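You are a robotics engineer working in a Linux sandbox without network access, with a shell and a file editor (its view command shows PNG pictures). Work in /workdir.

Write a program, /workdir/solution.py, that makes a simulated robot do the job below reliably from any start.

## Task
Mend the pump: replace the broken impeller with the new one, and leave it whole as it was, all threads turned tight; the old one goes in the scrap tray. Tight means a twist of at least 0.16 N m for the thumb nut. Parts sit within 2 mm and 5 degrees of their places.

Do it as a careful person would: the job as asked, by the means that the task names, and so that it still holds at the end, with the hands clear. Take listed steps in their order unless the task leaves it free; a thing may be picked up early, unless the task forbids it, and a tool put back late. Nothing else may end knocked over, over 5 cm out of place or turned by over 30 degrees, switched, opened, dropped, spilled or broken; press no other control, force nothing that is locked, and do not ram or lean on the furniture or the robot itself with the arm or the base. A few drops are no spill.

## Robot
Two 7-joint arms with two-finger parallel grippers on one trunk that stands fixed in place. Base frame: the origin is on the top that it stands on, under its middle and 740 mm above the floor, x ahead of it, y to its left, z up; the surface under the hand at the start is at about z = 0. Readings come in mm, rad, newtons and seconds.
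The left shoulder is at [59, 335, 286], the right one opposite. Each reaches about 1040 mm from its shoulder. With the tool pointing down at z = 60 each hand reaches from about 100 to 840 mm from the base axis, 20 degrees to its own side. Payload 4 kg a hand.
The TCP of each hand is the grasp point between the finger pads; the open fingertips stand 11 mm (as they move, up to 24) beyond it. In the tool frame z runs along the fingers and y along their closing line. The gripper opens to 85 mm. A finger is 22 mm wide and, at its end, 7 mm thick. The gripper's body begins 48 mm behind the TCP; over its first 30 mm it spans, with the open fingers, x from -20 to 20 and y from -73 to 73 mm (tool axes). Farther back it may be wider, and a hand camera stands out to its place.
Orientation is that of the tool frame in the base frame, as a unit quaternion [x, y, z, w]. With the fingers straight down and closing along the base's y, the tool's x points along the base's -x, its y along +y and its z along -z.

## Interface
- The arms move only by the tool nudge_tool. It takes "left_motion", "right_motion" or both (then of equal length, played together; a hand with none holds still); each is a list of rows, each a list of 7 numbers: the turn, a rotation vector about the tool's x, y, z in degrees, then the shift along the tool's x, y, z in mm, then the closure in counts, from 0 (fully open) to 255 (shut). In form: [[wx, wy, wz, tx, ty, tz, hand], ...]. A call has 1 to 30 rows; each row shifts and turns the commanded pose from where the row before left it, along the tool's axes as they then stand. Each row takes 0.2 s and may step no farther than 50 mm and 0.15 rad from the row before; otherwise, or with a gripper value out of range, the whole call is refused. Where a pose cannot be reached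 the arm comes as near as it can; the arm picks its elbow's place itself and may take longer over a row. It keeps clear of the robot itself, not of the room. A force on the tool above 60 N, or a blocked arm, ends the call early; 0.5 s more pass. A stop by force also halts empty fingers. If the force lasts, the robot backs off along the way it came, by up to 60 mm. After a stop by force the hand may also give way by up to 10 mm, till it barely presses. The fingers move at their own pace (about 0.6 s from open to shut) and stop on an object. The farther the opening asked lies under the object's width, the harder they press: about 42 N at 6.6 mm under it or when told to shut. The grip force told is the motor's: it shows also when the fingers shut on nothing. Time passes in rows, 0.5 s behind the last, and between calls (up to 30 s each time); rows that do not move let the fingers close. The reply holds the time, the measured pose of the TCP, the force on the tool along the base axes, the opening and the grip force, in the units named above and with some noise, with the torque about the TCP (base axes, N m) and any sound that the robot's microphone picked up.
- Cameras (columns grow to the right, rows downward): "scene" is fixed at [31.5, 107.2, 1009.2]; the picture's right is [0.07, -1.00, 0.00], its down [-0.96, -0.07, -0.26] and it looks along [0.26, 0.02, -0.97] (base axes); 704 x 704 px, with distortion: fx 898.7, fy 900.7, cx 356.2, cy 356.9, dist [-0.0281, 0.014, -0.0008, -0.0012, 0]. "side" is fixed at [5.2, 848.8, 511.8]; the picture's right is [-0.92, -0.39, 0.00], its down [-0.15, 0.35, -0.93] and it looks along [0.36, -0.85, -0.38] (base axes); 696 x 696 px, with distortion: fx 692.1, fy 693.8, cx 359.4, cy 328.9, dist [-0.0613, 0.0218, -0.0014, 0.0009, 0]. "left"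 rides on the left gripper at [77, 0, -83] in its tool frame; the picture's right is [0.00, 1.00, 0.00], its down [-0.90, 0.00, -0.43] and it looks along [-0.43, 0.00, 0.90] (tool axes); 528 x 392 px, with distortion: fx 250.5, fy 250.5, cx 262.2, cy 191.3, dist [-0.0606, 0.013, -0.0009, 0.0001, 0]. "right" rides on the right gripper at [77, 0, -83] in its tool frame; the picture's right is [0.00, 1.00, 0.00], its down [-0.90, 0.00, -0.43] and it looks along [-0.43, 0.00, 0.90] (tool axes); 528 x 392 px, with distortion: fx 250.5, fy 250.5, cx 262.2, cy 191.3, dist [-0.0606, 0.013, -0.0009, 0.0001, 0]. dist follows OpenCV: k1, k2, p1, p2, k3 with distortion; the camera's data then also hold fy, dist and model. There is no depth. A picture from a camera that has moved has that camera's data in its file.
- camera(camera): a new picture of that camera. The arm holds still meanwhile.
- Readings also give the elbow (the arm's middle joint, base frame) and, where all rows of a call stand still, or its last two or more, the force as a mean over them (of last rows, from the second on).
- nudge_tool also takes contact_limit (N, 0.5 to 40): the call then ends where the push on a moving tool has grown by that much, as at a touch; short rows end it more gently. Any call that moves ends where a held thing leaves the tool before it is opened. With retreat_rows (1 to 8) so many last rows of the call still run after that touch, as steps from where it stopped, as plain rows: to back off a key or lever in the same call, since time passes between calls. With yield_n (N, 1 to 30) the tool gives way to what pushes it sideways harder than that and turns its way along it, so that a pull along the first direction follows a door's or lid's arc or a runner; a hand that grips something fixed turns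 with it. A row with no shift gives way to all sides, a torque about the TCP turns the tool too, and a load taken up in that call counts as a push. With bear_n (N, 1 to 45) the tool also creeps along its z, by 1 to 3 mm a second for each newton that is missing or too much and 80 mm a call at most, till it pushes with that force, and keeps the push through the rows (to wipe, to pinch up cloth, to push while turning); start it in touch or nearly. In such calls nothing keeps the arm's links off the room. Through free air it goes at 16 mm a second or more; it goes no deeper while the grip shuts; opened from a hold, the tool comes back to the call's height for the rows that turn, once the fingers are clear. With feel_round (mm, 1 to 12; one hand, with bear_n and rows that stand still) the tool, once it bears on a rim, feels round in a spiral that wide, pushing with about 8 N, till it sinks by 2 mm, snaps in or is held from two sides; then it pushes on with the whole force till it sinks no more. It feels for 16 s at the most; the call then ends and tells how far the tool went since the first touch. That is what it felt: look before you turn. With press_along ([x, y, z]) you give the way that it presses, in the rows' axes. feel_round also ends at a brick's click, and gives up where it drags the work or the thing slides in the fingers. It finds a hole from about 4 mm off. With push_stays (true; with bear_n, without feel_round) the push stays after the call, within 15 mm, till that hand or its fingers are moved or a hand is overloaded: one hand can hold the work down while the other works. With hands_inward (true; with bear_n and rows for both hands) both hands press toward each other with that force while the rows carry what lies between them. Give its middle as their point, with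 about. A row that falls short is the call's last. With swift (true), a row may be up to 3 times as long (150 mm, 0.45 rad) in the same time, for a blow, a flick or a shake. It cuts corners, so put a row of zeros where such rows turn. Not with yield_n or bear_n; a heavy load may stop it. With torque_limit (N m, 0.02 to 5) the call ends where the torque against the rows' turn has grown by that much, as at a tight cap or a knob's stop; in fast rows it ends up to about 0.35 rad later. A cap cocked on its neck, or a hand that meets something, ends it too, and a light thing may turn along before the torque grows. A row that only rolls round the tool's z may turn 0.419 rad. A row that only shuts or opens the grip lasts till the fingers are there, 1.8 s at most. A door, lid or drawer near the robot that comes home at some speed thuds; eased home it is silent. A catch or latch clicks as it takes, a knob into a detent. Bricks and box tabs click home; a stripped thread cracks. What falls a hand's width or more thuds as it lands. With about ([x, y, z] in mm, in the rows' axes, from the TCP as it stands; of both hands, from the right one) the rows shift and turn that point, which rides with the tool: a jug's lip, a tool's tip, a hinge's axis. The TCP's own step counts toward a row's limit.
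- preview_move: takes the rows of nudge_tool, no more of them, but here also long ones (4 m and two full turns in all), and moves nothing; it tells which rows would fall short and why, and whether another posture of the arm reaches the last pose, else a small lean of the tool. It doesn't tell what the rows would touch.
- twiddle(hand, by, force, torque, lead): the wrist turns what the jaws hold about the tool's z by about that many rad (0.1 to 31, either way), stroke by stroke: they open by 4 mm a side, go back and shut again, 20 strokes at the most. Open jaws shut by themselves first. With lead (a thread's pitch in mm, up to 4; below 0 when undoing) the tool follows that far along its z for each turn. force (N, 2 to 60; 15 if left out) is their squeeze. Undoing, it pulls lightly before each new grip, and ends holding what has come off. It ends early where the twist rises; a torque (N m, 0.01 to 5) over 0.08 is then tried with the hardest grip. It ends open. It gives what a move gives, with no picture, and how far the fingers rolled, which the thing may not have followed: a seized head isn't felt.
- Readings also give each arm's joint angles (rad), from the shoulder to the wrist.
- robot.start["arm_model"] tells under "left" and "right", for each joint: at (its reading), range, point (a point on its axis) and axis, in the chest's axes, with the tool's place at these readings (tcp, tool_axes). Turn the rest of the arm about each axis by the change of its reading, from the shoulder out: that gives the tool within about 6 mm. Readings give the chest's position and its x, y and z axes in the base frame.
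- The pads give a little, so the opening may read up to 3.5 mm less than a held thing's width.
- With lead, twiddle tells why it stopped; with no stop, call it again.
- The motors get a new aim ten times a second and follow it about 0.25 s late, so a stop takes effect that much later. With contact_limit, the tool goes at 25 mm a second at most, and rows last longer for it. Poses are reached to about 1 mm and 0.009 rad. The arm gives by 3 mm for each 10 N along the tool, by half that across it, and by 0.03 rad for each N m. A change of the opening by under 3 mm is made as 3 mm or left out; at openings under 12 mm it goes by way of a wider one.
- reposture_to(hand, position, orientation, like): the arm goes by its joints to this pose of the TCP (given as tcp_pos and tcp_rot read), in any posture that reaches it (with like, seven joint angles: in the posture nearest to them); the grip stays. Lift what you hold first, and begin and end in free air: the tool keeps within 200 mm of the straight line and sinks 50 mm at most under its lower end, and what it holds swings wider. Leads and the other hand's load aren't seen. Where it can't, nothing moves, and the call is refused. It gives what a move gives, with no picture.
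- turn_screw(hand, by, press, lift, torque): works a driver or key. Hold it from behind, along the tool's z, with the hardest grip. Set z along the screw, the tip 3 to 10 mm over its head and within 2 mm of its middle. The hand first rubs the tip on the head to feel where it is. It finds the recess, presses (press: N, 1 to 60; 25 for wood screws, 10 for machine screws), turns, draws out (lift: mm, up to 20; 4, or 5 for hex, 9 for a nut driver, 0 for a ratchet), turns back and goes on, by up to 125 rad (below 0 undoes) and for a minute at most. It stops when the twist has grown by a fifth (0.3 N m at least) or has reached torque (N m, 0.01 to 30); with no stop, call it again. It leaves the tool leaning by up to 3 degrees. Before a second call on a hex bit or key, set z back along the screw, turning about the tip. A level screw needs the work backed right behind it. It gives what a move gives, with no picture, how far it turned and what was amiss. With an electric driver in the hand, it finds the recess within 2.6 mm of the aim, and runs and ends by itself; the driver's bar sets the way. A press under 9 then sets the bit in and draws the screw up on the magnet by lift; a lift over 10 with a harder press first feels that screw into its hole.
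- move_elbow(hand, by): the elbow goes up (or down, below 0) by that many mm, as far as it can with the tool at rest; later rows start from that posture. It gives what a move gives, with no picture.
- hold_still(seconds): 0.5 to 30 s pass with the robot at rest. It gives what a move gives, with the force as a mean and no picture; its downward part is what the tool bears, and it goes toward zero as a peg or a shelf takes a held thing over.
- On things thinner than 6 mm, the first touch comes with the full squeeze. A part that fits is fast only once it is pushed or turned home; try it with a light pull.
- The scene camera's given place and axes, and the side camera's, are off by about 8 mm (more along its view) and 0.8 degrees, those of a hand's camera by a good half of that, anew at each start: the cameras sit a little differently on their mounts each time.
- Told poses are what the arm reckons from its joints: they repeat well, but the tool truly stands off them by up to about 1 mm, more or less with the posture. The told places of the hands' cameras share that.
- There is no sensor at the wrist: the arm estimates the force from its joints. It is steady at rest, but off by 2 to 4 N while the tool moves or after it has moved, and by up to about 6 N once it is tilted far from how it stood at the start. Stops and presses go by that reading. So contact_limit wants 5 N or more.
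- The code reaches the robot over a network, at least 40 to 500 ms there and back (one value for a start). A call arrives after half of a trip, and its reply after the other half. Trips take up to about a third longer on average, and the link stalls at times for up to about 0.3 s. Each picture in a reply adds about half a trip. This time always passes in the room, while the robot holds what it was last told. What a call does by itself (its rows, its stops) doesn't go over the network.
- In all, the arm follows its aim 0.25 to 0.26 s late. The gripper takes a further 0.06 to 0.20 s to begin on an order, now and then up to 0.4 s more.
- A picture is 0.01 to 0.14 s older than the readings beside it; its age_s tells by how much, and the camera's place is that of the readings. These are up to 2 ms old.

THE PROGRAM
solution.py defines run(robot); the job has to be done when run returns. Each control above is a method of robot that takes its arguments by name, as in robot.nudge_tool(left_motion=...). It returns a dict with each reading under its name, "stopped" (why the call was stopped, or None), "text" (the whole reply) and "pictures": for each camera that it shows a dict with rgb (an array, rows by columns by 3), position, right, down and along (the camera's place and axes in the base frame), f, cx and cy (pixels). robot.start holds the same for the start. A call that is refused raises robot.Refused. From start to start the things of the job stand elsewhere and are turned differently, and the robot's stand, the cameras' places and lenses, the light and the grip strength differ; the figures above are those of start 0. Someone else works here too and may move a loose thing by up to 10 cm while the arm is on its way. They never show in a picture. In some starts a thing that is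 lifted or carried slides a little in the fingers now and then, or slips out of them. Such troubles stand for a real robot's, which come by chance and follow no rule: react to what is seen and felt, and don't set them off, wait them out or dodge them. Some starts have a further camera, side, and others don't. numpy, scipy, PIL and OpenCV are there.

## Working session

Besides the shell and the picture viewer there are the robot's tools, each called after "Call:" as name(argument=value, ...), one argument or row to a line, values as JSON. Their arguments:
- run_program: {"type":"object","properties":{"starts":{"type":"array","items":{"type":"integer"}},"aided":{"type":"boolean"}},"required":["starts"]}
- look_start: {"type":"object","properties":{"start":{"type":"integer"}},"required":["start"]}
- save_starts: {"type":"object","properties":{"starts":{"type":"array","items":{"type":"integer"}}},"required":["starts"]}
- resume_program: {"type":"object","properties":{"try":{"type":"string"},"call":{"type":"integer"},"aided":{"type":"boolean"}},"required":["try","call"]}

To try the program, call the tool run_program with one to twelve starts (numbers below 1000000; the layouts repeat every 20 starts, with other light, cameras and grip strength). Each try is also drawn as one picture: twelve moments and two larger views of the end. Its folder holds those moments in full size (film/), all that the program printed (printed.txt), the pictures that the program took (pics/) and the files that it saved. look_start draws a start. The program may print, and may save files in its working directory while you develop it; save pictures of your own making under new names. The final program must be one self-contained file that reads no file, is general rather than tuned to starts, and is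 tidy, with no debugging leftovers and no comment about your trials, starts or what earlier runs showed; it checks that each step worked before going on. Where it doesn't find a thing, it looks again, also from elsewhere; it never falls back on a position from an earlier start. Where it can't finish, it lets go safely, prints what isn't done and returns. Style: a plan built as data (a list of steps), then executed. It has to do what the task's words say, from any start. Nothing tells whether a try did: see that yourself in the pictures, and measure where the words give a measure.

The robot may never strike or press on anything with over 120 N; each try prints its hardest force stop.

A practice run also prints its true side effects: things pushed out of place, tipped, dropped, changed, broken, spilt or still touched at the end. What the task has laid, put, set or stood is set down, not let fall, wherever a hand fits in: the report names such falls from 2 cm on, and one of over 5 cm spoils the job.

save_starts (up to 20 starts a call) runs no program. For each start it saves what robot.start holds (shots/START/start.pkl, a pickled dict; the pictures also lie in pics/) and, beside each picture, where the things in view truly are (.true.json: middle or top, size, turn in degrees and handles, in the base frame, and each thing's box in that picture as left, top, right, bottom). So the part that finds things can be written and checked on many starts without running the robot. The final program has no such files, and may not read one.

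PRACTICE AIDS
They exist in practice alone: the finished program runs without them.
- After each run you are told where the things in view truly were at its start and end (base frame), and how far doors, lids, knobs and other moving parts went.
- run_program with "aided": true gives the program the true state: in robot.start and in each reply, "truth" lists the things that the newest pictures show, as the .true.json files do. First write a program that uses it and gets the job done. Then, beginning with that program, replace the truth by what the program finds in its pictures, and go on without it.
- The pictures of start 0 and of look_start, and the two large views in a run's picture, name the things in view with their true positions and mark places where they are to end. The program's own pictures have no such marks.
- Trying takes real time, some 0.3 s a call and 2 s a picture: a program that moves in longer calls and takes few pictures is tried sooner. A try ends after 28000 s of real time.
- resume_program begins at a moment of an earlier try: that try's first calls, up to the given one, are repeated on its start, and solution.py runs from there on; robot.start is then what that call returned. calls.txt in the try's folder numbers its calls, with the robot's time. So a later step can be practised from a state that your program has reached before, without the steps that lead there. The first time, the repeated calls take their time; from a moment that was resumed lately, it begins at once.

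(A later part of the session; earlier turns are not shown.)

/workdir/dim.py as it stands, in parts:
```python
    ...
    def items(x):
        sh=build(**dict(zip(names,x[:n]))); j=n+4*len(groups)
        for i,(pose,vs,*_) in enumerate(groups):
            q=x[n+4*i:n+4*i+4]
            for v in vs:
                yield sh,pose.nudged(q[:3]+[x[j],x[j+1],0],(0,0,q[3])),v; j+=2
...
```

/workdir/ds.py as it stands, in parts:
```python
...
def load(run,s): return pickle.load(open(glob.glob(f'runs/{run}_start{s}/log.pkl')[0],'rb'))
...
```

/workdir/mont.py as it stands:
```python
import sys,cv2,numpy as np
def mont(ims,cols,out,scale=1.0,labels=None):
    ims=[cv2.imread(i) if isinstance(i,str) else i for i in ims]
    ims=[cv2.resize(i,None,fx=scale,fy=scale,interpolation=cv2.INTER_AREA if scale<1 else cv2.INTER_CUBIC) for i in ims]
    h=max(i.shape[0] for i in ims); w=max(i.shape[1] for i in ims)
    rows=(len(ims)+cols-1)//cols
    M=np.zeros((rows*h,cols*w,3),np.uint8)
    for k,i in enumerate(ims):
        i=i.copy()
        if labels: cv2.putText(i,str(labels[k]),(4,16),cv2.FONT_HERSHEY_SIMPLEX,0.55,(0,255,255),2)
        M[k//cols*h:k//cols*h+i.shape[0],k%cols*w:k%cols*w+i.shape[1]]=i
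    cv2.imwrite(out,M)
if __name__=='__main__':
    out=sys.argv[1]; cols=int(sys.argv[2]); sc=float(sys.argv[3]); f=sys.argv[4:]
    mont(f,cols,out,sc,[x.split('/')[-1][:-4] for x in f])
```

View /workdir/v/c.png

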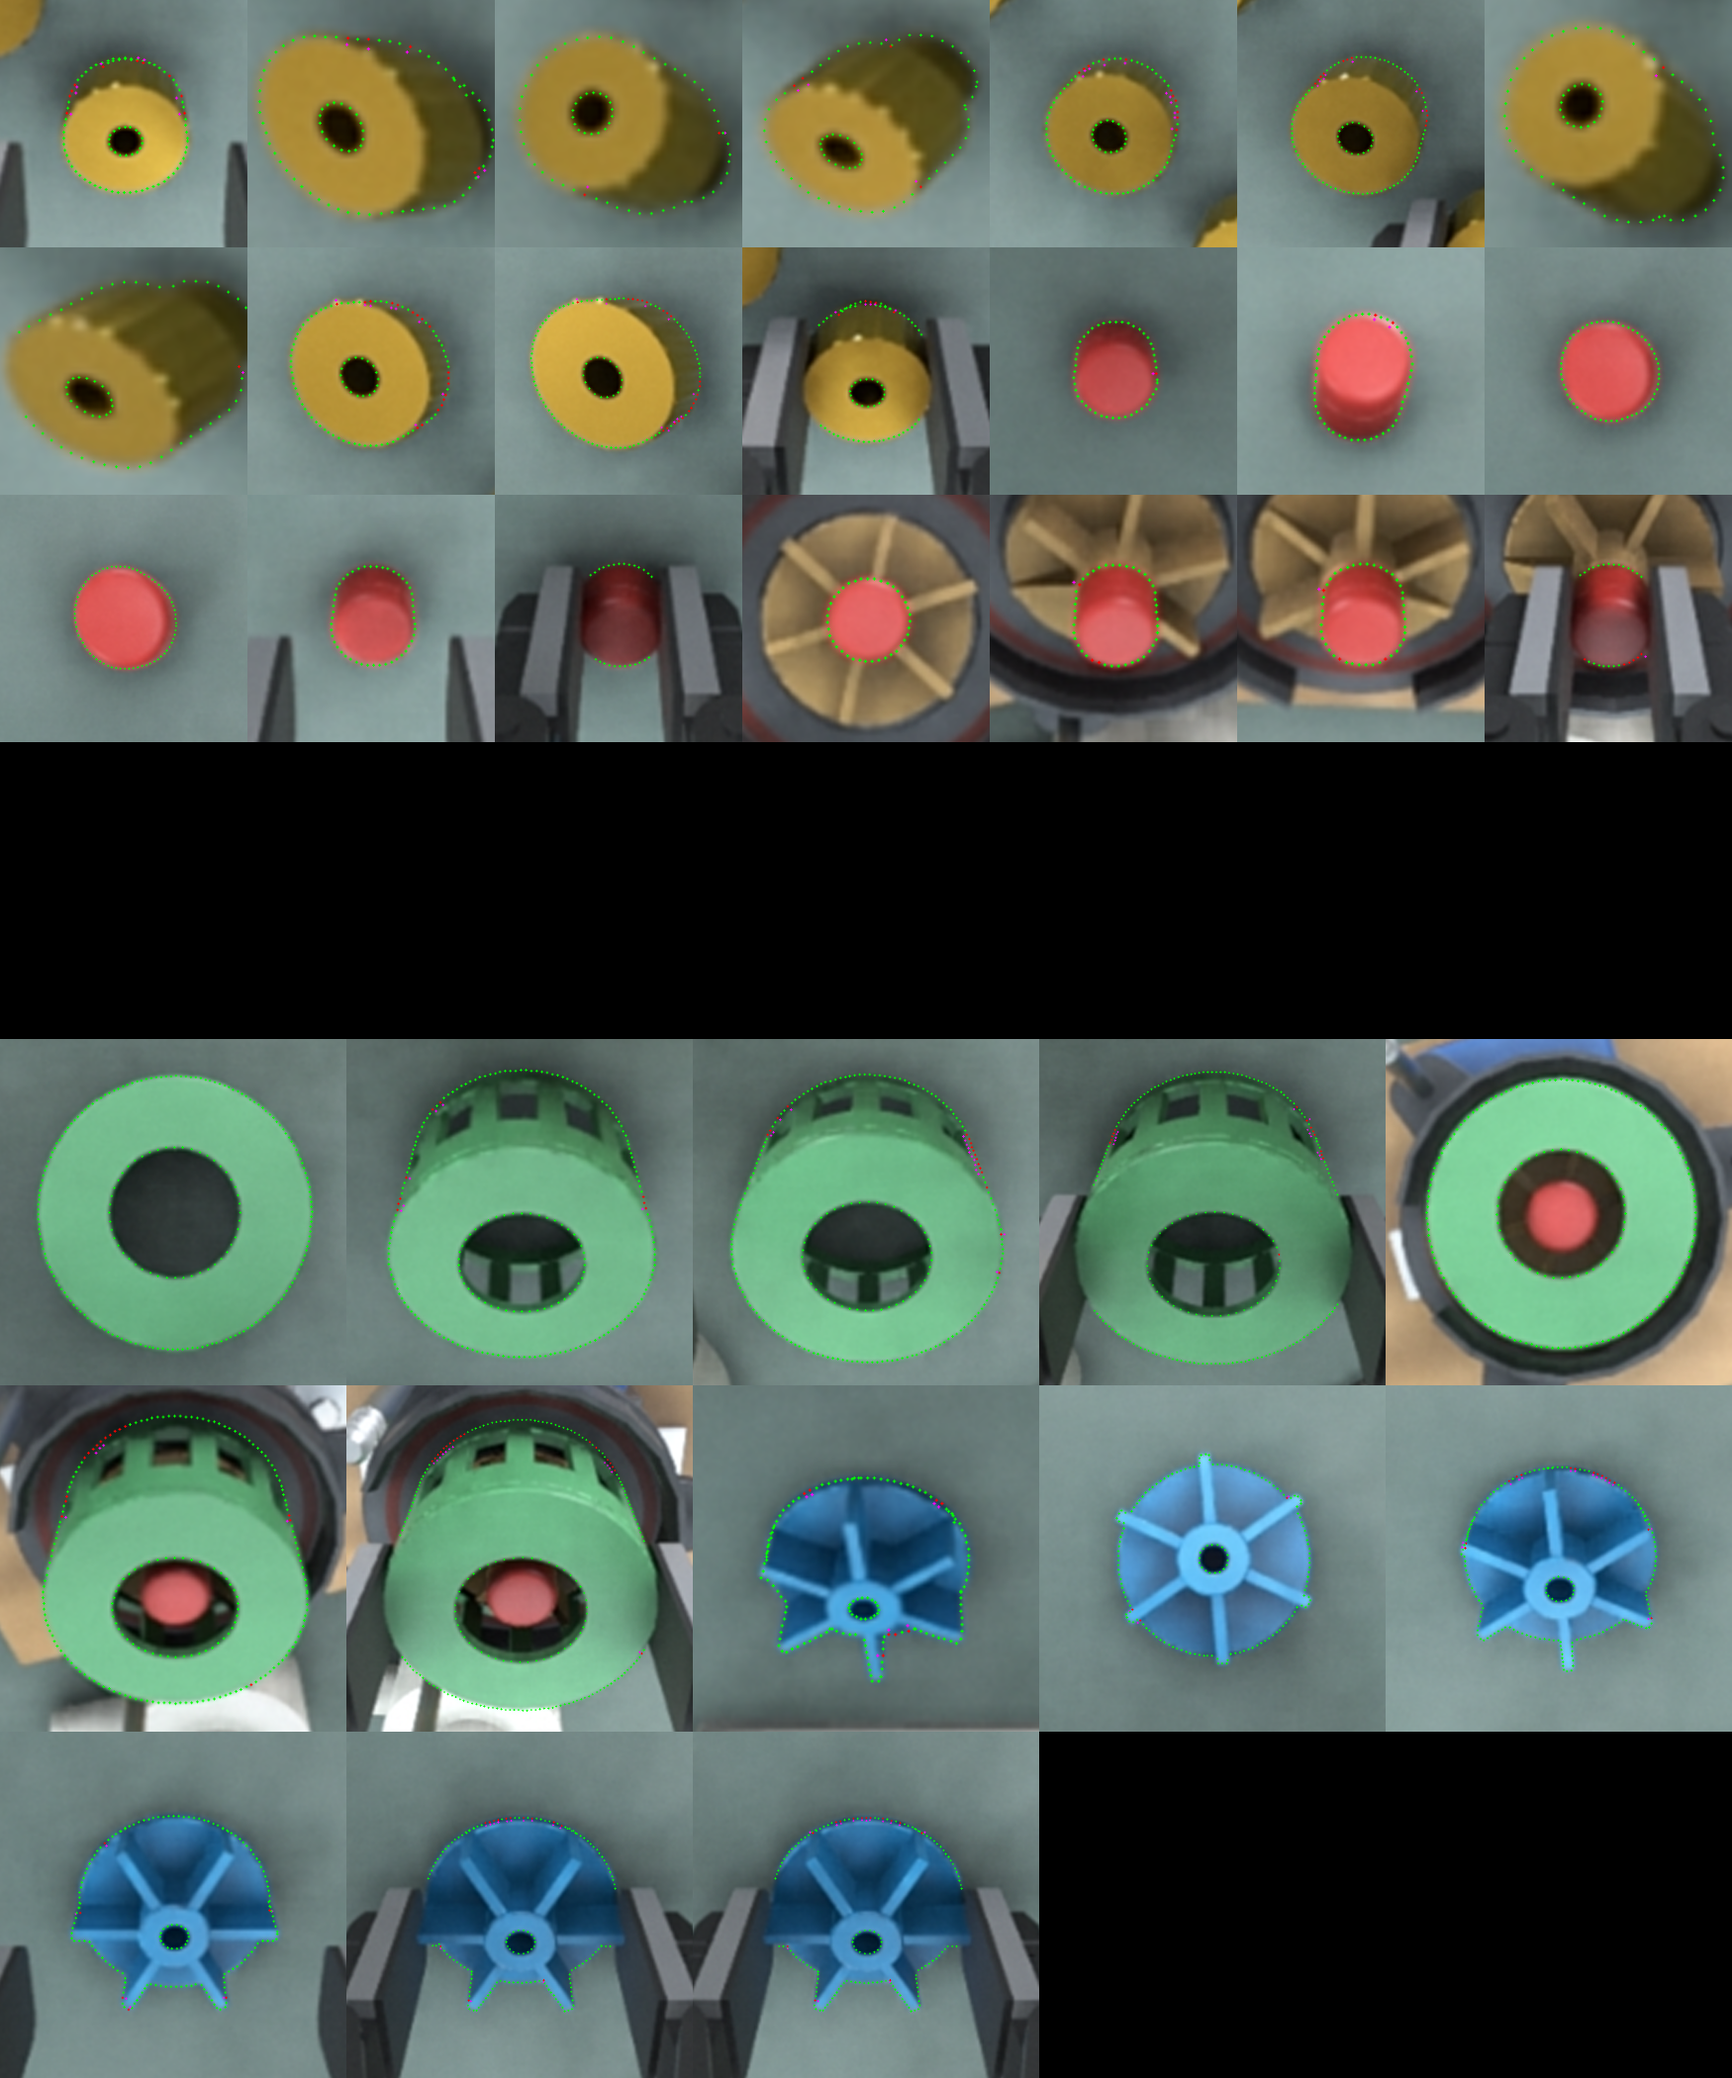

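```bash
cd /workdir; for r in 005 006 011 012 013; do echo "=== $r"; tail -n 22 runs/${r}_start0/solution.py | sed -n '/^def run/,$p' | cut -c1-220; grep -v '^     ' runs/${r}_start0/printed.txt | cut -c1-330 | awk 'NR<=26'; done
```

```text
=== 005
def run(robot):
    L=Arm(robot,'left'); R=Arm(robot,'right')
    for i in range(8):
        R.tw(by=-6.28,force=15,lead=-1.0); R.show('tw'); R.cam(); things(R.truth,['thumb nut'])
        if R.ff>2 or 'off' in R.o['text']: break
tw             t=117.9 p=[238.5  -3.6 149.8] ypr=[-0.2  0.6  0.6] F=[-0.3 -1.2 -0.6] T=[ 0.21 -0.16  0.  ] w=35.1 ff=0.1  ['fingers rolled: -6.283', 'strokes: 4']
tw             t=157.4 p=[238.2  -3.9 151.4] ypr=[-0.3  0.6  0.7] F=[ 0.1 -1.7 -1.2] T=[ 0.25 -0.04  0.07] w=35.1 ff=0.0  ['fingers rolled: -6.283', 'strokes: 4']
tw             t=196.6 p=[238.1  -3.9 152.3] ypr=[-0.3  0.8  0.7] F=[-0.7 -1.  -2.3] T=[ 0.32 -0.25  0.05] w=35.1 ff=0.2  ['fingers rolled: -6.283', 'strokes: 4']
tw             t=235.8 p=[238.   -3.9 153.4] ypr=[-0.3  0.5  0.9] F=[ 0.6 -0.5 -1.8] T=[0.13 0.02 0.03] w=35.1 ff=0.1  ['fingers rolled: -6.283', 'strokes: 4']
tw             t=274.9 p=[238.5  -3.9 154.7] ypr=[-0.5  0.3  1.1] F=[ 0.4 -2.3 -1.8] T=[ 0.34 -0.05  0.13] w=35.1 ff=0.1  ['fingers rolled: -6.283', 'strokes: 4']
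tw             t=283.6 p=[238.4  -4.4 160. ] ypr=[109.6  -1.2   0. ] F=[-0.6 -0.2 -2.2] T=[ 0.17 -0.19  0.  ] w=23.0 ff=41.3 it has come off its thread and is still held ['fingers rolled: -1.92', 'strokes: 2']
=== 006
def run(robot):
    L=Arm(robot,'left'); R=Arm(robot,'right')
    R.go([*R.p[:2],200]); R.go([239,-3,200],down()); R.cam()
    park(R,(200,-130),36,200,40)
    for xy,pk in (((323.7,18.8),(160,-130)),((261,82),(120,-130))):
        R.go([*xy,200],down(-90),grip=G(36)); R.go([*xy,147]); R.show('at'); settle(R,np.array([*xy,147]),down(-90)); R.show('settled')
        strokes(R,11,-1); R.cam(); things(R.truth,['thumb nut','pump motor'])
        R.go(R.p,down(-55))
        R.tw(by=-12,force=15,lead=-1.0); R.show('tw')
        park(R,pk,36,200,40)
    for yaw,pitch,d in [(0,-25,200),(0,0,170),(0,20,190)]:
        p,Q=R.look_at((275,33,100),d,yaw,pitch); R.go([*p[:2],max(p[2],220)],Q,grip=0); o=R.go(p,Q); R.cam()
    things(R.truth)
park           t=294.4 p=[ 199.8 -129.7   35.8] ypr=[-0.1  0.3 -0. ] F=[ 0.4 -0.8 -0.8] T=[ 0.26 -0.07  0.13] w=23.0 ff=41.6 stopped in row 6 (right hand): the force on the tool changed by as much as  
at             t=301.5 p=[323.4  20.1 146.7] ypr=[-90.1  -0.2  -0.2] F=[1.3 0.1 0.4] T=[0.09 0.04 0.13] w=36.3 ff=0.1  
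settled        t=304.3 p=[324.3  19.5 146.5] ypr=[-89.7  -0.2  -0.2] F=[ 1.5 -0.9  0. ] T=[0.2  0.1  0.17] w=36.3 ff=0.1  
stroke         t=311.1 p=[324.3  19.3 147.8] ypr=[-89.8   0.   -0.2] F=[ 1.   1.1 -0.4] T=[-0.16  0.05  0.16] w=33.1 ff=0.2  
stroke         t=317.3 p=[324.3  20.  148.6] ypr=[-90.    0.   -0.3] F=[ 0.3 -1.7 -0.2] T=[ 0.37 -0.14  0.21] w=33.1 ff=0.2  
stroke         t=323.6 p=[324.   19.8 149.6] ypr=[-90.2  -0.2  -0.4] F=[ 1.5 -1.2 -0.5] T=[0.28 0.05 0.02] w=33.1 ff=0.2  
stroke         t=329.8 p=[323.8  19.8 149.8] ypr=[-89.8  -0.2  -0.4] F=[ 0.5 -2.3 -0.2] T=[ 0.32 -0.08  0.15] w=33.1 ff=0.1  
stroke         t=336.3 p=[323.9  19.6 150.8] ypr=[-90.2   0.1  -0.1] F=[ 0.6 -0.7 -1.2] T=[0.16 0.   0.06] w=33.1 ff=0.0  
stroke         t=342.8 p=[324.   19.9 151.6] ypr=[-89.8  -0.1  -0.4] F=[ 0.1 -1.4 -1.4] T=[ 0.3  -0.17  0.15] w=33.1 ff=0.0  
stroke         t=349.0 p=[323.8  19.2 152.4] ypr=[-90.   -0.2  -0.3] F=[-0.1 -1.4 -1.7] T=[ 0.3  -0.12  0.19] w=33.1 ff=0.1  
stroke         t=355.1 p=[324.1  19.9 153.6] ypr=[-89.8  -0.2  -0.3] F=[ 1.5  0.2 -0.7] T=[0.11 0.06 0.06] w=33.1 ff=0.1  
stroke         t=361.1 p=[323.2  19.9 153.6] ypr=[-90.   -0.2  -0.1] F=[-0.9 -1.2 -1.4] T=[ 0.3  -0.24  0.24] w=33.1 ff=0.1  
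stroke         t=367.5 p=[323.4  19.7 154.4] ypr=[-89.8  -0.1  -0.2] F=[-1.3 -1.3 -0.8] T=[ 0.37 -0.32  0.11] w=33.1 ff=0.0  
stroke         t=373.6 p=[323.9  19.6 155.7] ypr=[-89.8  -0.3  -0.2] F=[-0.2 -2.  -0.8] T=[ 0.43 -0.12  0.04] w=33.1 ff=0.0  
tw             t=400.7 p=[326.9  18.4 161. ] ypr=[85.   0.2  0.1] F=[-0.8  0.3 -2.3] T=[ 0.07 -0.2   0.19] w=23.8 ff=41.6 it has come off its thread and is still held ['fingers rolled: -5.585', 'strokes: 3']
park           t=411.1 p=[ 161.  -129.2   37.3] ypr=[ 0.2  0.2 -0.1] F=[-0.6 -1.1 -1.9] T=[ 0.29 -0.27  0.15] w=23.8 ff=41.6 stopped in row 6 (right hand): the force on the tool changed by as much as  
at             t=418.2 p=[261.   82.5 147.1] ypr=[-90.   -0.6  -0.2] F=[ 0.4 -2.   0.2] T=[ 0.37 -0.12  0.13] w=36.3 ff=0.1  
settled        t=421.1 p=[260.4  81.8 146.9] ypr=[-90.    0.   -0.2] F=[-0.1 -1.4  0.2] T=[ 0.32 -0.14  0.18] w=36.3 ff=0.0  
stroke         t=428.1 p=[260.4  81.5 147.7] ypr=[-90.2   0.1  -0.2] F=[ 0.1 -1.9 -0.1] T=[ 0.36 -0.08  0.1 ] w=33.1 ff=0.0  
stroke         t=434.3 p=[260.4  81.5 147.9] ypr=[-90.2   0.    0. ] F=[-0.5 -2.1 -2.3] T=[ 0.44 -0.25  0.15] w=33.1 ff=0.1  
stroke         t=440.7 p=[260.6  81.7 148.7] ypr=[-90.2   0.4   0.1] F=[ 0.2 -2.2 -0.6] T=[ 0.4  -0.13  0.17] w=33.1 ff=0.1  
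stroke         t=447.2 p=[259.8  81.7 150.4] ypr=[-90.2   0.2   0.1] F=[-0.2  0.5 -1.9] T=[ 0.02 -0.16  0.08] w=33.1 ff=0.1  
stroke         t=453.3 p=[260.2  82.  151.1] ypr=[-90.2   0.5  -0.3] F=[ 0.  -0.4 -2.6] T=[ 0.09 -0.19  0.09] w=33.1 ff=0.0  
stroke         t=459.8 p=[260.3  82.  151.5] ypr=[-90.3   0.3  -0. ] F=[ 1.2 -2.  -2. ] T=[0.43 0.1  0.14] w=33.1 ff=0.0  
stroke         t=466.1 p=[261.2  81.4 152.2] ypr=[-90.2   0.3  -0. ] F=[-0.7 -1.8 -2. ] T=[ 0.38 -0.22  0.02] w=33.1 ff=0.0  
stroke         t=472.4 p=[260.4  81.8 153. ] ypr=[-90.3   0.3  -0.3] F=[-0.6 -2.6 -1.4] T=[ 0.48 -0.23  0.05] w=33.1 ff=0.1  
=== 011
def run(robot):
    L=Arm(robot,'left'); R=Arm(robot,'right')
    R.go([276,34,230],down(-90),grip=G(33)); print(R.q)
    for a,m in ((-22.5,4),(22.5,8),(-22.5,8),(15,6),(15,6),(-8,11)):
        R.play([[0,0,a,0,0,0,G(33)]]*m); R.show('roll'); print(R.q)
    c=np.array([276,34.1])
    for k,(xy,ang) in enumerate((((200,-130),-133),((161,-129),-13))):
        s=c+51.5*np.array([np.cos(np.radians(ang)),np.sin(np.radians(ang))])
        z=10+tip(24); pick(R,xy,z,24,-20); insert(R,s,z+119,z+121,-20,'nut')
        R.cam(); things(R.truth,['thumb nut'])
        R.play([[0,0,0,0,0,1.5,255]]+[[0,0,10,0,0,0,255]]*4+[[0,0,20,0,0,0.1,255]]*6); R.show('first'); print(R.q)
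        R.play([[0,0,0,0,0,-3,255]]+[[0,0,0,0,0,0,255]]*2); R.show('pull'); R.play([[0,0,0,0,0,2,255]])
        R.play([[0,0,0,0,0,0,G(33)]]+[[0,0,-20,0,0,0,G(33)]]*8); R.cam(); things(R.truth,['thumb nut'])
        for i in range(14):
            R.play([[0,0,0,0,0,0,255]]+[[0,0,20,0,0,0.1*(j%2),255] for j in range(8)],torque_limit=0.12); R.show('stroke')
            if R.o['stopped']: print(R.o['stopped']); break
            R.play([[0,0,0,0,0,0,G(33)]]+[[0,0,-20,0,0,0,G(33)]]*8)
        R.cam(); things(R.truth,['thumb nut','pump motor','clamp ring'])
        R.width(33); R.go(R.p,down(-40))
        R.tw(by=6.28,force=40,torque=0.25,lead=1.0); R.show('tw')
        R.cam(); things(R.truth,['thumb nut','pump motor','clamp ring'])
[ 0.79  0.37 -0.34  1.69  0.14  1.1   0.41]
roll           t=936.8 p=[276.7  33.7 229.9] ypr=[ 0.3 -0.1  0.1] F=[ 0.8 -1.9 -0.2] T=[ 0.2  -0.04  0.09] w=32.8 ff=0.0  
[ 0.24  0.85 -1.51  1.67  0.85  1.46  1.3 ]
roll           t=939.7 p=[275.1  33.9 230.1] ypr=[-179.9    0.    -0.2] F=[ 0.3 -2.6 -1.9] T=[ 0.43 -0.02  0.07] w=32.8 ff=0.0  
[ 1.66  0.43  0.9   1.72 -0.37  1.16 -0.66]
roll           t=942.8 p=[275.8  34.5 230.1] ypr=[ 0.1 -0.3 -0.1] F=[ 0.4 -0.2 -0.3] T=[ 0.01 -0.1   0.18] w=32.8 ff=0.1  
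[ 0.25  0.84 -1.5   1.67  0.85  1.46  1.3 ]
roll           t=944.6 p=[275.5  34.3 229.8] ypr=[-90.3  -0.2   0. ] F=[ 0.8 -1.3 -1.2] T=[ 0.12 -0.03  0.1 ] w=32.8 ff=0.1  
[ 0.8   0.37 -0.32  1.68  0.13  1.11  0.41]
roll           t=946.6 p=[275.6  34.3 229.8] ypr=[180.    0.1   0. ] F=[ 1.5  0.2 -0.3] T=[-0.07  0.13  0.12] w=32.8 ff=0.1  
[ 1.66  0.44  0.9   1.72 -0.37  1.17 -0.66]
roll           t=949.5 p=[275.7  34.  230.1] ypr=[-91.8   0.1   0.4] F=[ 1.4 -0.2 -0.5] T=[0.09 0.12 0.09] w=32.8 ff=0.1  
[ 1.4   0.36  0.49  1.71 -0.18  1.11  0.69]
grip           t=958.0 p=[ 199.6 -129.8   34.1] ypr=[-19.9   0.2  -0. ] F=[ 0.9 -1.1  0.8] T=[0.1  0.01 0.19] w=24.2 ff=41.8  
hover          t=966.5 p=[240.9  -3.3 157.2] ypr=[-20.4   0.1  -0.4] F=[ 1.3 -0.1 -0.6] T=[-0.08  0.06  0.19] w=24.2 ff=42.6  
nut 152.4      t=968.6 p=[240.7  -3.8 153. ] ypr=[-20.4   0.1  -0.4] F=[ 1.8 -0.8 -0.5] T=[0.09 0.14 0.14] w=24.2 ff=41.7 stopped in row 6 (right hand): the force on the tool changed by as much as  
first          t=972.2 p=[240.9  -4.  152.4] ypr=[179.5  -0.2   0.1] F=[ 0.4 -1.5  2.8] T=[0.16 0.   0.09] w=23.8 ff=41.9  
[ 1.95  0.71  1.39  2.01 -0.79  1.13 -0.22]
pull           t=973.4 p=[240.8  -4.  152.4] ypr=[179.7  -0.1   0.1] F=[ 1.  -0.6 -3.4] T=[ 0.2  -0.02  0.04] w=23.8 ff=42.6  
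stroke         t=979.2 p=[240.7  -4.  152. ] ypr=[-34.2   0.3  -0.3] F=[-0.4 -1.2 -1. ] T=[ 0.21 -0.22  0.1 ] w=24.2 ff=41.6 stopped in row 3 (right hand): the torque grew by the amount asked; the com 
stopped in row 3 (right hand): the torque grew by the amount asked; the commanded pose is now the measured one
tw             t=1004.7 p=[240.5  -3.8 151. ] ypr=[140.1  -0.2  -0.2] F=[ 0.9 -1.7  0.8] T=[ 0.3  -0.1   0.11] w=35.5 ff=0.2  ['fingers rolled: 6.283', 'strokes: 3']
grip           t=1015.5 p=[ 164.2 -124.2   79.5] ypr=[-1.1  0.1 -0.1] F=[ 0.7 -0.2  0.5] T=[ 0.03 -0.18  0.22] w=0.0 ff=33.6  
hover          t=1023.3 p=[ 172.3 -118.   199.4] ypr=[-2.4  0.1 -0.1] F=[ 0.4 -0.6 -1.3] T=[ 0.06 -0.06  0.09] w=0.0 ff=33.6  
nut 152.4      t=1063.3 p=[ 172.3 -118.   199.4] ypr=[-2.4  0.1 -0.1] F=[ 0.4 -0.8 -1.5] T=[ 0.07 -0.05  0.11] w=0.0 ff=34.1  
first          t=1064.7 p=[ 172.4 -118.1  198.3] ypr=[-2.4  0.1 -0.1] F=[ 0.8 -0.4 -1.5] T=[0.05 0.   0.13] w=0.0 ff=33.5  
=== 012
start          t=1008.0 p=[241.6  -3.7 151.2] ypr=[-19.7   0.1   0.5] F=[ 0.1 -0.1 -1. ] T=[ 0.03 -0.13  0.08] w=35.5 ff=0.1  
[ 0.21  0.96 -1.54  1.96  1.01  1.32  0.7 ]
stroke         t=1013.3 p=[241.2  -3.4 150.4] ypr=[-19.8   0.2   0.4] F=[ 0.3 -0.4  0. ] T=[ 0.03 -0.16  0.16] w=33.1 ff=0.0  
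stroke         t=1018.5 p=[241.1  -3.7 150.2] ypr=[-19.8   0.1   0.1] F=[ 0.8 -1.1  0. ] T=[ 0.24 -0.01  0.06] w=33.5 ff=0.0  
stroke         t=1024.0 p=[241.8  -3.7 150.5] ypr=[-19.5   0.3   0.3] F=[ 1.3 -1.4 -0.9] T=[ 0.12 -0.04  0.17] w=32.8 ff=0.2  
stroke         t=1029.5 p=[241.1  -3.2 149.2] ypr=[-19.9   0.2   0.5] F=[ 1.8 -0.7  0.4] T=[0.01 0.05 0.16] w=33.1 ff=0.1  
stroke         t=1034.8 p=[242.2  -3.1 149.2] ypr=[-19.6   0.2   0.4] F=[ 0.5 -0.3  0.1] T=[ 0.03 -0.18  0.1 ] w=33.1 ff=0.0  
stroke         t=1040.1 p=[241.5  -3.8 148.9] ypr=[-19.8   0.    0.2] F=[ 0.7 -2.4  1.1] T=[ 0.33 -0.04  0.11] w=32.8 ff=0.0  
stroke         t=1045.5 p=[241.6  -3.8 148.4] ypr=[-19.8   0.1   0.3] F=[-0.1 -0.8  0.1] T=[ 0.1  -0.16  0.17] w=33.1 ff=0.1  
stroke         t=1050.8 p=[241.   -3.5 147.7] ypr=[-19.8   0.2   0.4] F=[ 0.5 -1.2  1.4] T=[ 0.17 -0.02  0.21] w=33.1 ff=0.1  
stroke         t=1056.1 p=[241.2  -3.3 147.4] ypr=[-19.6   0.1   0.6] F=[ 0.2 -2.1 -0.8] T=[ 0.39 -0.12  0.14] w=33.5 ff=0.1  
tw             t=1065.0 p=[239.5  -3.8 147.3] ypr=[-163.     0.1   -0.2] F=[ 1.5  0.7 -0.8] T=[-0.01  0.1   0.05] w=35.5 ff=0.0  ['fingers rolled: 2.496', 'strokes: 2']
grip           t=1070.3 p=[240.3  -3.7 147. ] ypr=[-20.1   0.2  -0. ] F=[-0.1  0.  -0.8] T=[-0.25 -0.1  -0.04] w=23.8 ff=42.0  
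twist          t=1071.8 p=[240.3  -3.7 147. ] ypr=[-20.6   0.2  -0. ] F=[-0.1  0.8 -1. ] T=[-0.24 -0.15  0.  ] w=23.8 ff=41.8  
twist          t=1073.2 p=[240.3  -3.7 147. ] ypr=[-21.8   0.2   0.1] F=[ 0.3  0.8 -0.6] T=[-0.17 -0.08  0.09] w=23.8 ff=41.7  
twist          t=1074.7 p=[240.3  -3.7 147. ] ypr=[-22.7   0.2   0.1] F=[ 0.5  0.8 -0.8] T=[-0.17 -0.11  0.1 ] w=23.8 ff=42.1  
twist          t=1076.2 p=[240.3  -3.8 147. ] ypr=[-23.9   0.2   0.1] F=[ 0.3  0.7 -1.1] T=[-0.14 -0.15  0.11] w=23.8 ff=41.8  
twist          t=1077.6 p=[240.3  -3.8 147. ] ypr=[-24.7   0.2   0.1] F=[ 0.2  0.6 -1. ] T=[-0.16 -0.15  0.17] w=23.8 ff=42.5  
twist          t=1079.1 p=[240.3  -3.8 147. ] ypr=[-25.7   0.2   0.1] F=[ 0.3  0.6 -0.9] T=[-0.07 -0.16  0.11] w=23.8 ff=41.6  
=== 013
def run(robot):
    L=Arm(robot,'left'); R=Arm(robot,'right')
    def tighten(tq):
        for i in range(5):
            o=R.tw(by=2.5,force=20,torque=tq,lead=1.0); R.show('tw'); print(o['stopped'], {k:v for k,v in o.items() if not k.startswith(('left','right','chest','text','truth','pic'))}); R.cam(); things(R.truth,['thumb nu
            turn(R,-20)
            if o['stopped']: break
    tighten(0.22)
    R.hand(255); R.still(); R.show('grip')
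    for i in range(8):
        R.play([[0,0,0.5,0,0,0,255]]*2+[[0,0,0,0,0,0,255]]*2); R.show('twist')
    R.width(33); R.cam(); things(R.truth,['thumb nut','pump motor','clamp ring'])
    tighten(0.3)
tw             t=1089.2 p=[239.6  -3.6 147.4] ypr=[-169.2    0.2   -0.2] F=[0.1 0.3 0. ] T=[-0.07 -0.11  0.15] w=35.5 ff=0.0  ['fingers rolled: 2.496', 'strokes: 2']
None {'stopped': None, 'clock': 1089.2, 'fingers rolled': 2.496, 'strokes': 2}
tw             t=1100.8 p=[240.7  -3.4 146.5] ypr=[-162.8    0.1   -0.3] F=[ 1.2 -1.3 -1. ] T=[ 0.19 -0.06  0.15] w=35.5 ff=0.0  ['fingers rolled: 2.496', 'strokes: 2']
None {'stopped': None, 'clock': 1100.8, 'fingers rolled': 2.496, 'strokes': 2}
tw             t=1112.8 p=[239.6  -3.7 146.3] ypr=[-163.4    0.1   -0.2] F=[ 0.5 -0.8  0.1] T=[0.06 0.   0.14] w=35.1 ff=0.1  ['fingers rolled: 2.496', 'strokes: 2']
None {'stopped': None, 'clock': 1112.8, 'fingers rolled': 2.496, 'strokes': 2}
tw             t=1125.1 p=[239.8  -3.8 145.9] ypr=[-163.3    0.2   -0.3] F=[ 1.3 -0.4 -0.3] T=[0.01 0.04 0.06] w=35.5 ff=0.0  ['fingers rolled: 2.496', 'strokes: 2']
None {'stopped': None, 'clock': 1125.1, 'fingers rolled': 2.496, 'strokes': 2}
tw             t=1146.5 p=[239.9  -3.7 145.2] ypr=[-82.5   0.3  -0.1] F=[-0.4  0.  -1. ] T=[-0.09 -0.21  0.14] w=36.3 ff=0.2 the twist at the wrist rose to the torque asked for ['fingers rolled: 1.99', 'strokes: 3']
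the twist at the wrist rose to the torque asked for {'stopped': 'the twist at the wrist rose to the torque asked for', 'clock': 1146.5, 'fingers rolled': 1.99, 'strokes': 3}
grip           t=1150.6 p=[240.2  -4.4 145.2] ypr=[-20.    0.2   0.3] F=[ 0.9 -1.9  0.6] T=[-0.03  0.01  0.15] w=23.0 ff=41.9  
twist          t=1152.1 p=[240.2  -4.4 145.2] ypr=[-20.6   0.1   0.3] F=[ 1.3 -1.2 -0.2] T=[-0.03 -0.04  0.17] w=23.0 ff=41.7  
twist          t=1153.5 p=[240.2  -4.4 145.2] ypr=[-21.9   0.2   0.3] F=[ 1.6 -1.1 -0.2] T=[0.03 0.1  0.16] w=23.0 ff=41.3  
twist          t=1155.0 p=[240.1  -4.4 145.2] ypr=[-22.8   0.2   0.3] F=[ 1.5 -1.   0.3] T=[0.1  0.06 0.43] w=23.0 ff=41.8  
twist          t=1156.5 p=[240.1  -4.4 145.1] ypr=[-23.4   0.1   0.3] F=[ 1.6 -0.8 -0.1] T=[0.08 0.1  0.45] w=23.0 ff=41.9  
twist          t=1157.9 p=[240.1  -4.4 145.1] ypr=[-24.2   0.2   0.2] F=[ 1.8 -1.4  0.5] T=[0.13 0.14 0.49] w=23.0 ff=41.5  
twist          t=1159.4 p=[240.   -4.4 145.1] ypr=[-25.5   0.1   0.2] F=[ 1.7 -0.8  0.1] T=[0.13 0.21 0.59] w=23.8 ff=42.5  
twist          t=1160.8 p=[240.   -4.3 145.1] ypr=[-26.2   0.2   0.2] F=[ 1.6 -1.1  0.3] T=[0.13 0.11 0.59] w=23.8 ff=41.9  
twist          t=1162.3 p=[239.8  -4.2 145.3] ypr=[-27.2   0.1   0.2] F=[ 1.6 -1.2  0.2] T=[0.12 0.14 0.53] w=23.8 ff=41.6  
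tw             t=1176.5 p=[239.4  -3.7 145.1] ypr=[-54.8   0.3  -0. ] F=[ 2.  -1.2  0.1] T=[0.14 0.16 0.28] w=35.1 ff=0.1 the twist at the wrist rose to the torque asked for ['fingers rolled: 0.401', 'strokes: 2']
the twist at the wrist rose to the torque asked for {'stopped': 'the twist at the wrist rose to the torque asked for', 'clock': 1176.5, 'fingers rolled': 0.401, 'strokes': 2}
```

```bash
cd /workdir; cat > t4.py <<'EOF'
import json,glob,numpy as np,cv2
from mont import mont
ims=[];lab=[]
for s in range(20):
    f=glob.glob(f'shots/{s}/pics/*scene.true.json')
    if not f: f=glob.glob(f'shots/{s+20}/pics/*scene.true.json')
    T=json.load(open(f[0])); T=T['things'] if isinstance(T,dict) else T
    d={}
    for t in T:
        if 'centre' in t: d.setdefault(t['name'],t)
    print(s,'pump',d['pump motor']['centre'][:2],d['pump motor']['yaw'],'old',d.get('broken impeller',{}).get('yaw'),'trap',d.get('coin trap',{}).get('yaw'),[(k,v['centre'],v.get('yaw'),v.get('size')) for k,v in d.items() if 'leaflet' in k or 'sheet' in k])
    ims.append(cv2.imread(f[0].replace('.true.json','.png'))); lab.append(s)
mont(ims,5,'v/a.png',0.55,lab)
EOF
python t4.py
```

```text
0 pump [275.0, 33.0] -75.0 old -75.0 trap -75.0 [('pump leaflet', [589.0, 240.0, 133.0], -90.0, [420.0, 193.0, 265.0])]
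1 pump [321.0, -49.0] -98.0 old -98.0 trap -98.0 [('pump leaflet', [589.0, 240.0, 133.0], -90.0, [420.0, 193.0, 265.0])]
2 pump [330.0, 23.0] -101.0 old -101.0 trap -101.0 [('pump leaflet', [589.0, 240.0, 133.0], -90.0, [420.0, 193.0, 265.0])]
3 pump [274.0, -107.0] -84.0 old -84.0 trap None [('pump leaflet', [589.0, 140.0, 133.0], -90.0, [420.0, 193.0, 265.0])]
4 pump [202.0, -82.0] -121.0 old -121.0 trap None [('pump leaflet', [589.0, 140.0, 133.0], -90.0, [420.0, 193.0, 265.0])]
5 pump [205.0, -52.0] -125.0 old -125.0 trap -125.0 []
6 pump [171.0, -6.0] -120.0 old -120.0 trap None [('pump leaflet', [589.0, 140.0, 133.0], -90.0, [420.0, 193.0, 265.0])]
7 pump [187.0, -55.0] -85.0 old -85.0 trap None [('pump leaflet', [589.0, 140.0, 133.0], -90.0, [420.0, 193.0, 265.0])]
8 pump [227.0, -105.0] -99.0 old -99.0 trap None [('pump leaflet', [589.0, 140.0, 133.0], -90.0, [420.0, 193.0, 265.0])]
9 pump [245.0, 5.0] -93.0 old -93.0 trap None [('pump leaflet', [589.0, 190.0, 133.0], -90.0, [420.0, 193.0, 265.0]), ('prize wheel leaflet', [675.0, -136.0, 133.0], 0.0, [420.0, 193.0, 265.0]), ('feeder leaflet', [791.0, 370.0, 133.0], 90.0, [420.0, 193.0, 265.0])]
10 pump [282.0, -60.0] -78.0 old -78.0 trap None [('pump leaflet', [589.0, 140.0, 133.0], -90.0, [420.0, 193.0, 265.0]), ('prize wheel leaflet', [675.0, -187.0, 133.0], 0.0, [420.0, 193.0, 265.0])]
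11 pump [367.0, -189.0] -90.0 old -90.0 trap -90.0 [('pump leaflet', [589.0, 90.0, 133.0], -90.0, [420.0, 193.0, 265.0])]
12 pump [364.0, -69.0] -91.0 old -91.0 trap -91.0 [('pump leaflet', [589.0, 140.0, 133.0], -90.0, [420.0, 193.0, 265.0])]
13 pump [355.0, 46.0] -94.0 old -94.0 trap -94.0 [('pump leaflet', [589.0, 140.0, 133.0], -90.0, [420.0, 193.0, 265.0])]
14 pump [187.0, -25.0] -89.0 old -89.0 trap -89.0 [('pump leaflet', [589.0, 190.0, 133.0], -90.0, [420.0, 193.0, 265.0])]
15 pump [324.0, -104.0] -94.0 old -94.0 trap -94.0 [('pump leaflet', [589.0, 140.0, 133.0], -90.0, [420.0, 193.0, 265.0]), ('prize wheel leaflet', [675.0, -187.0, 133.0], 0.0, [420.0, 193.0, 265.0])]
16 pump [309.0, -58.0] -84.0 old -84.0 trap -84.0 [('pump leaflet', [589.0, 140.0, 133.0], -90.0, [420.0, 193.0, 265.0])]
17 pump [241.0, 4.0] -72.0 old -72.0 trap -72.0 [('pump leaflet', [589.0, 240.0, 133.0], -90.0, [420.0, 193.0, 265.0]), ('prize wheel leaflet', [675.0, -86.0, 133.0], 0.0, [420.0, 193.0, 265.0])]
18 pump [227.0, -100.0] -63.0 old -63.0 trap -63.0 [('pump leaflet', [589.0, 140.0, 133.0], -90.0, [420.0, 193.0, 265.0])]
19 pump [238.0, -91.0] -87.0 old -87.0 trap None []
```

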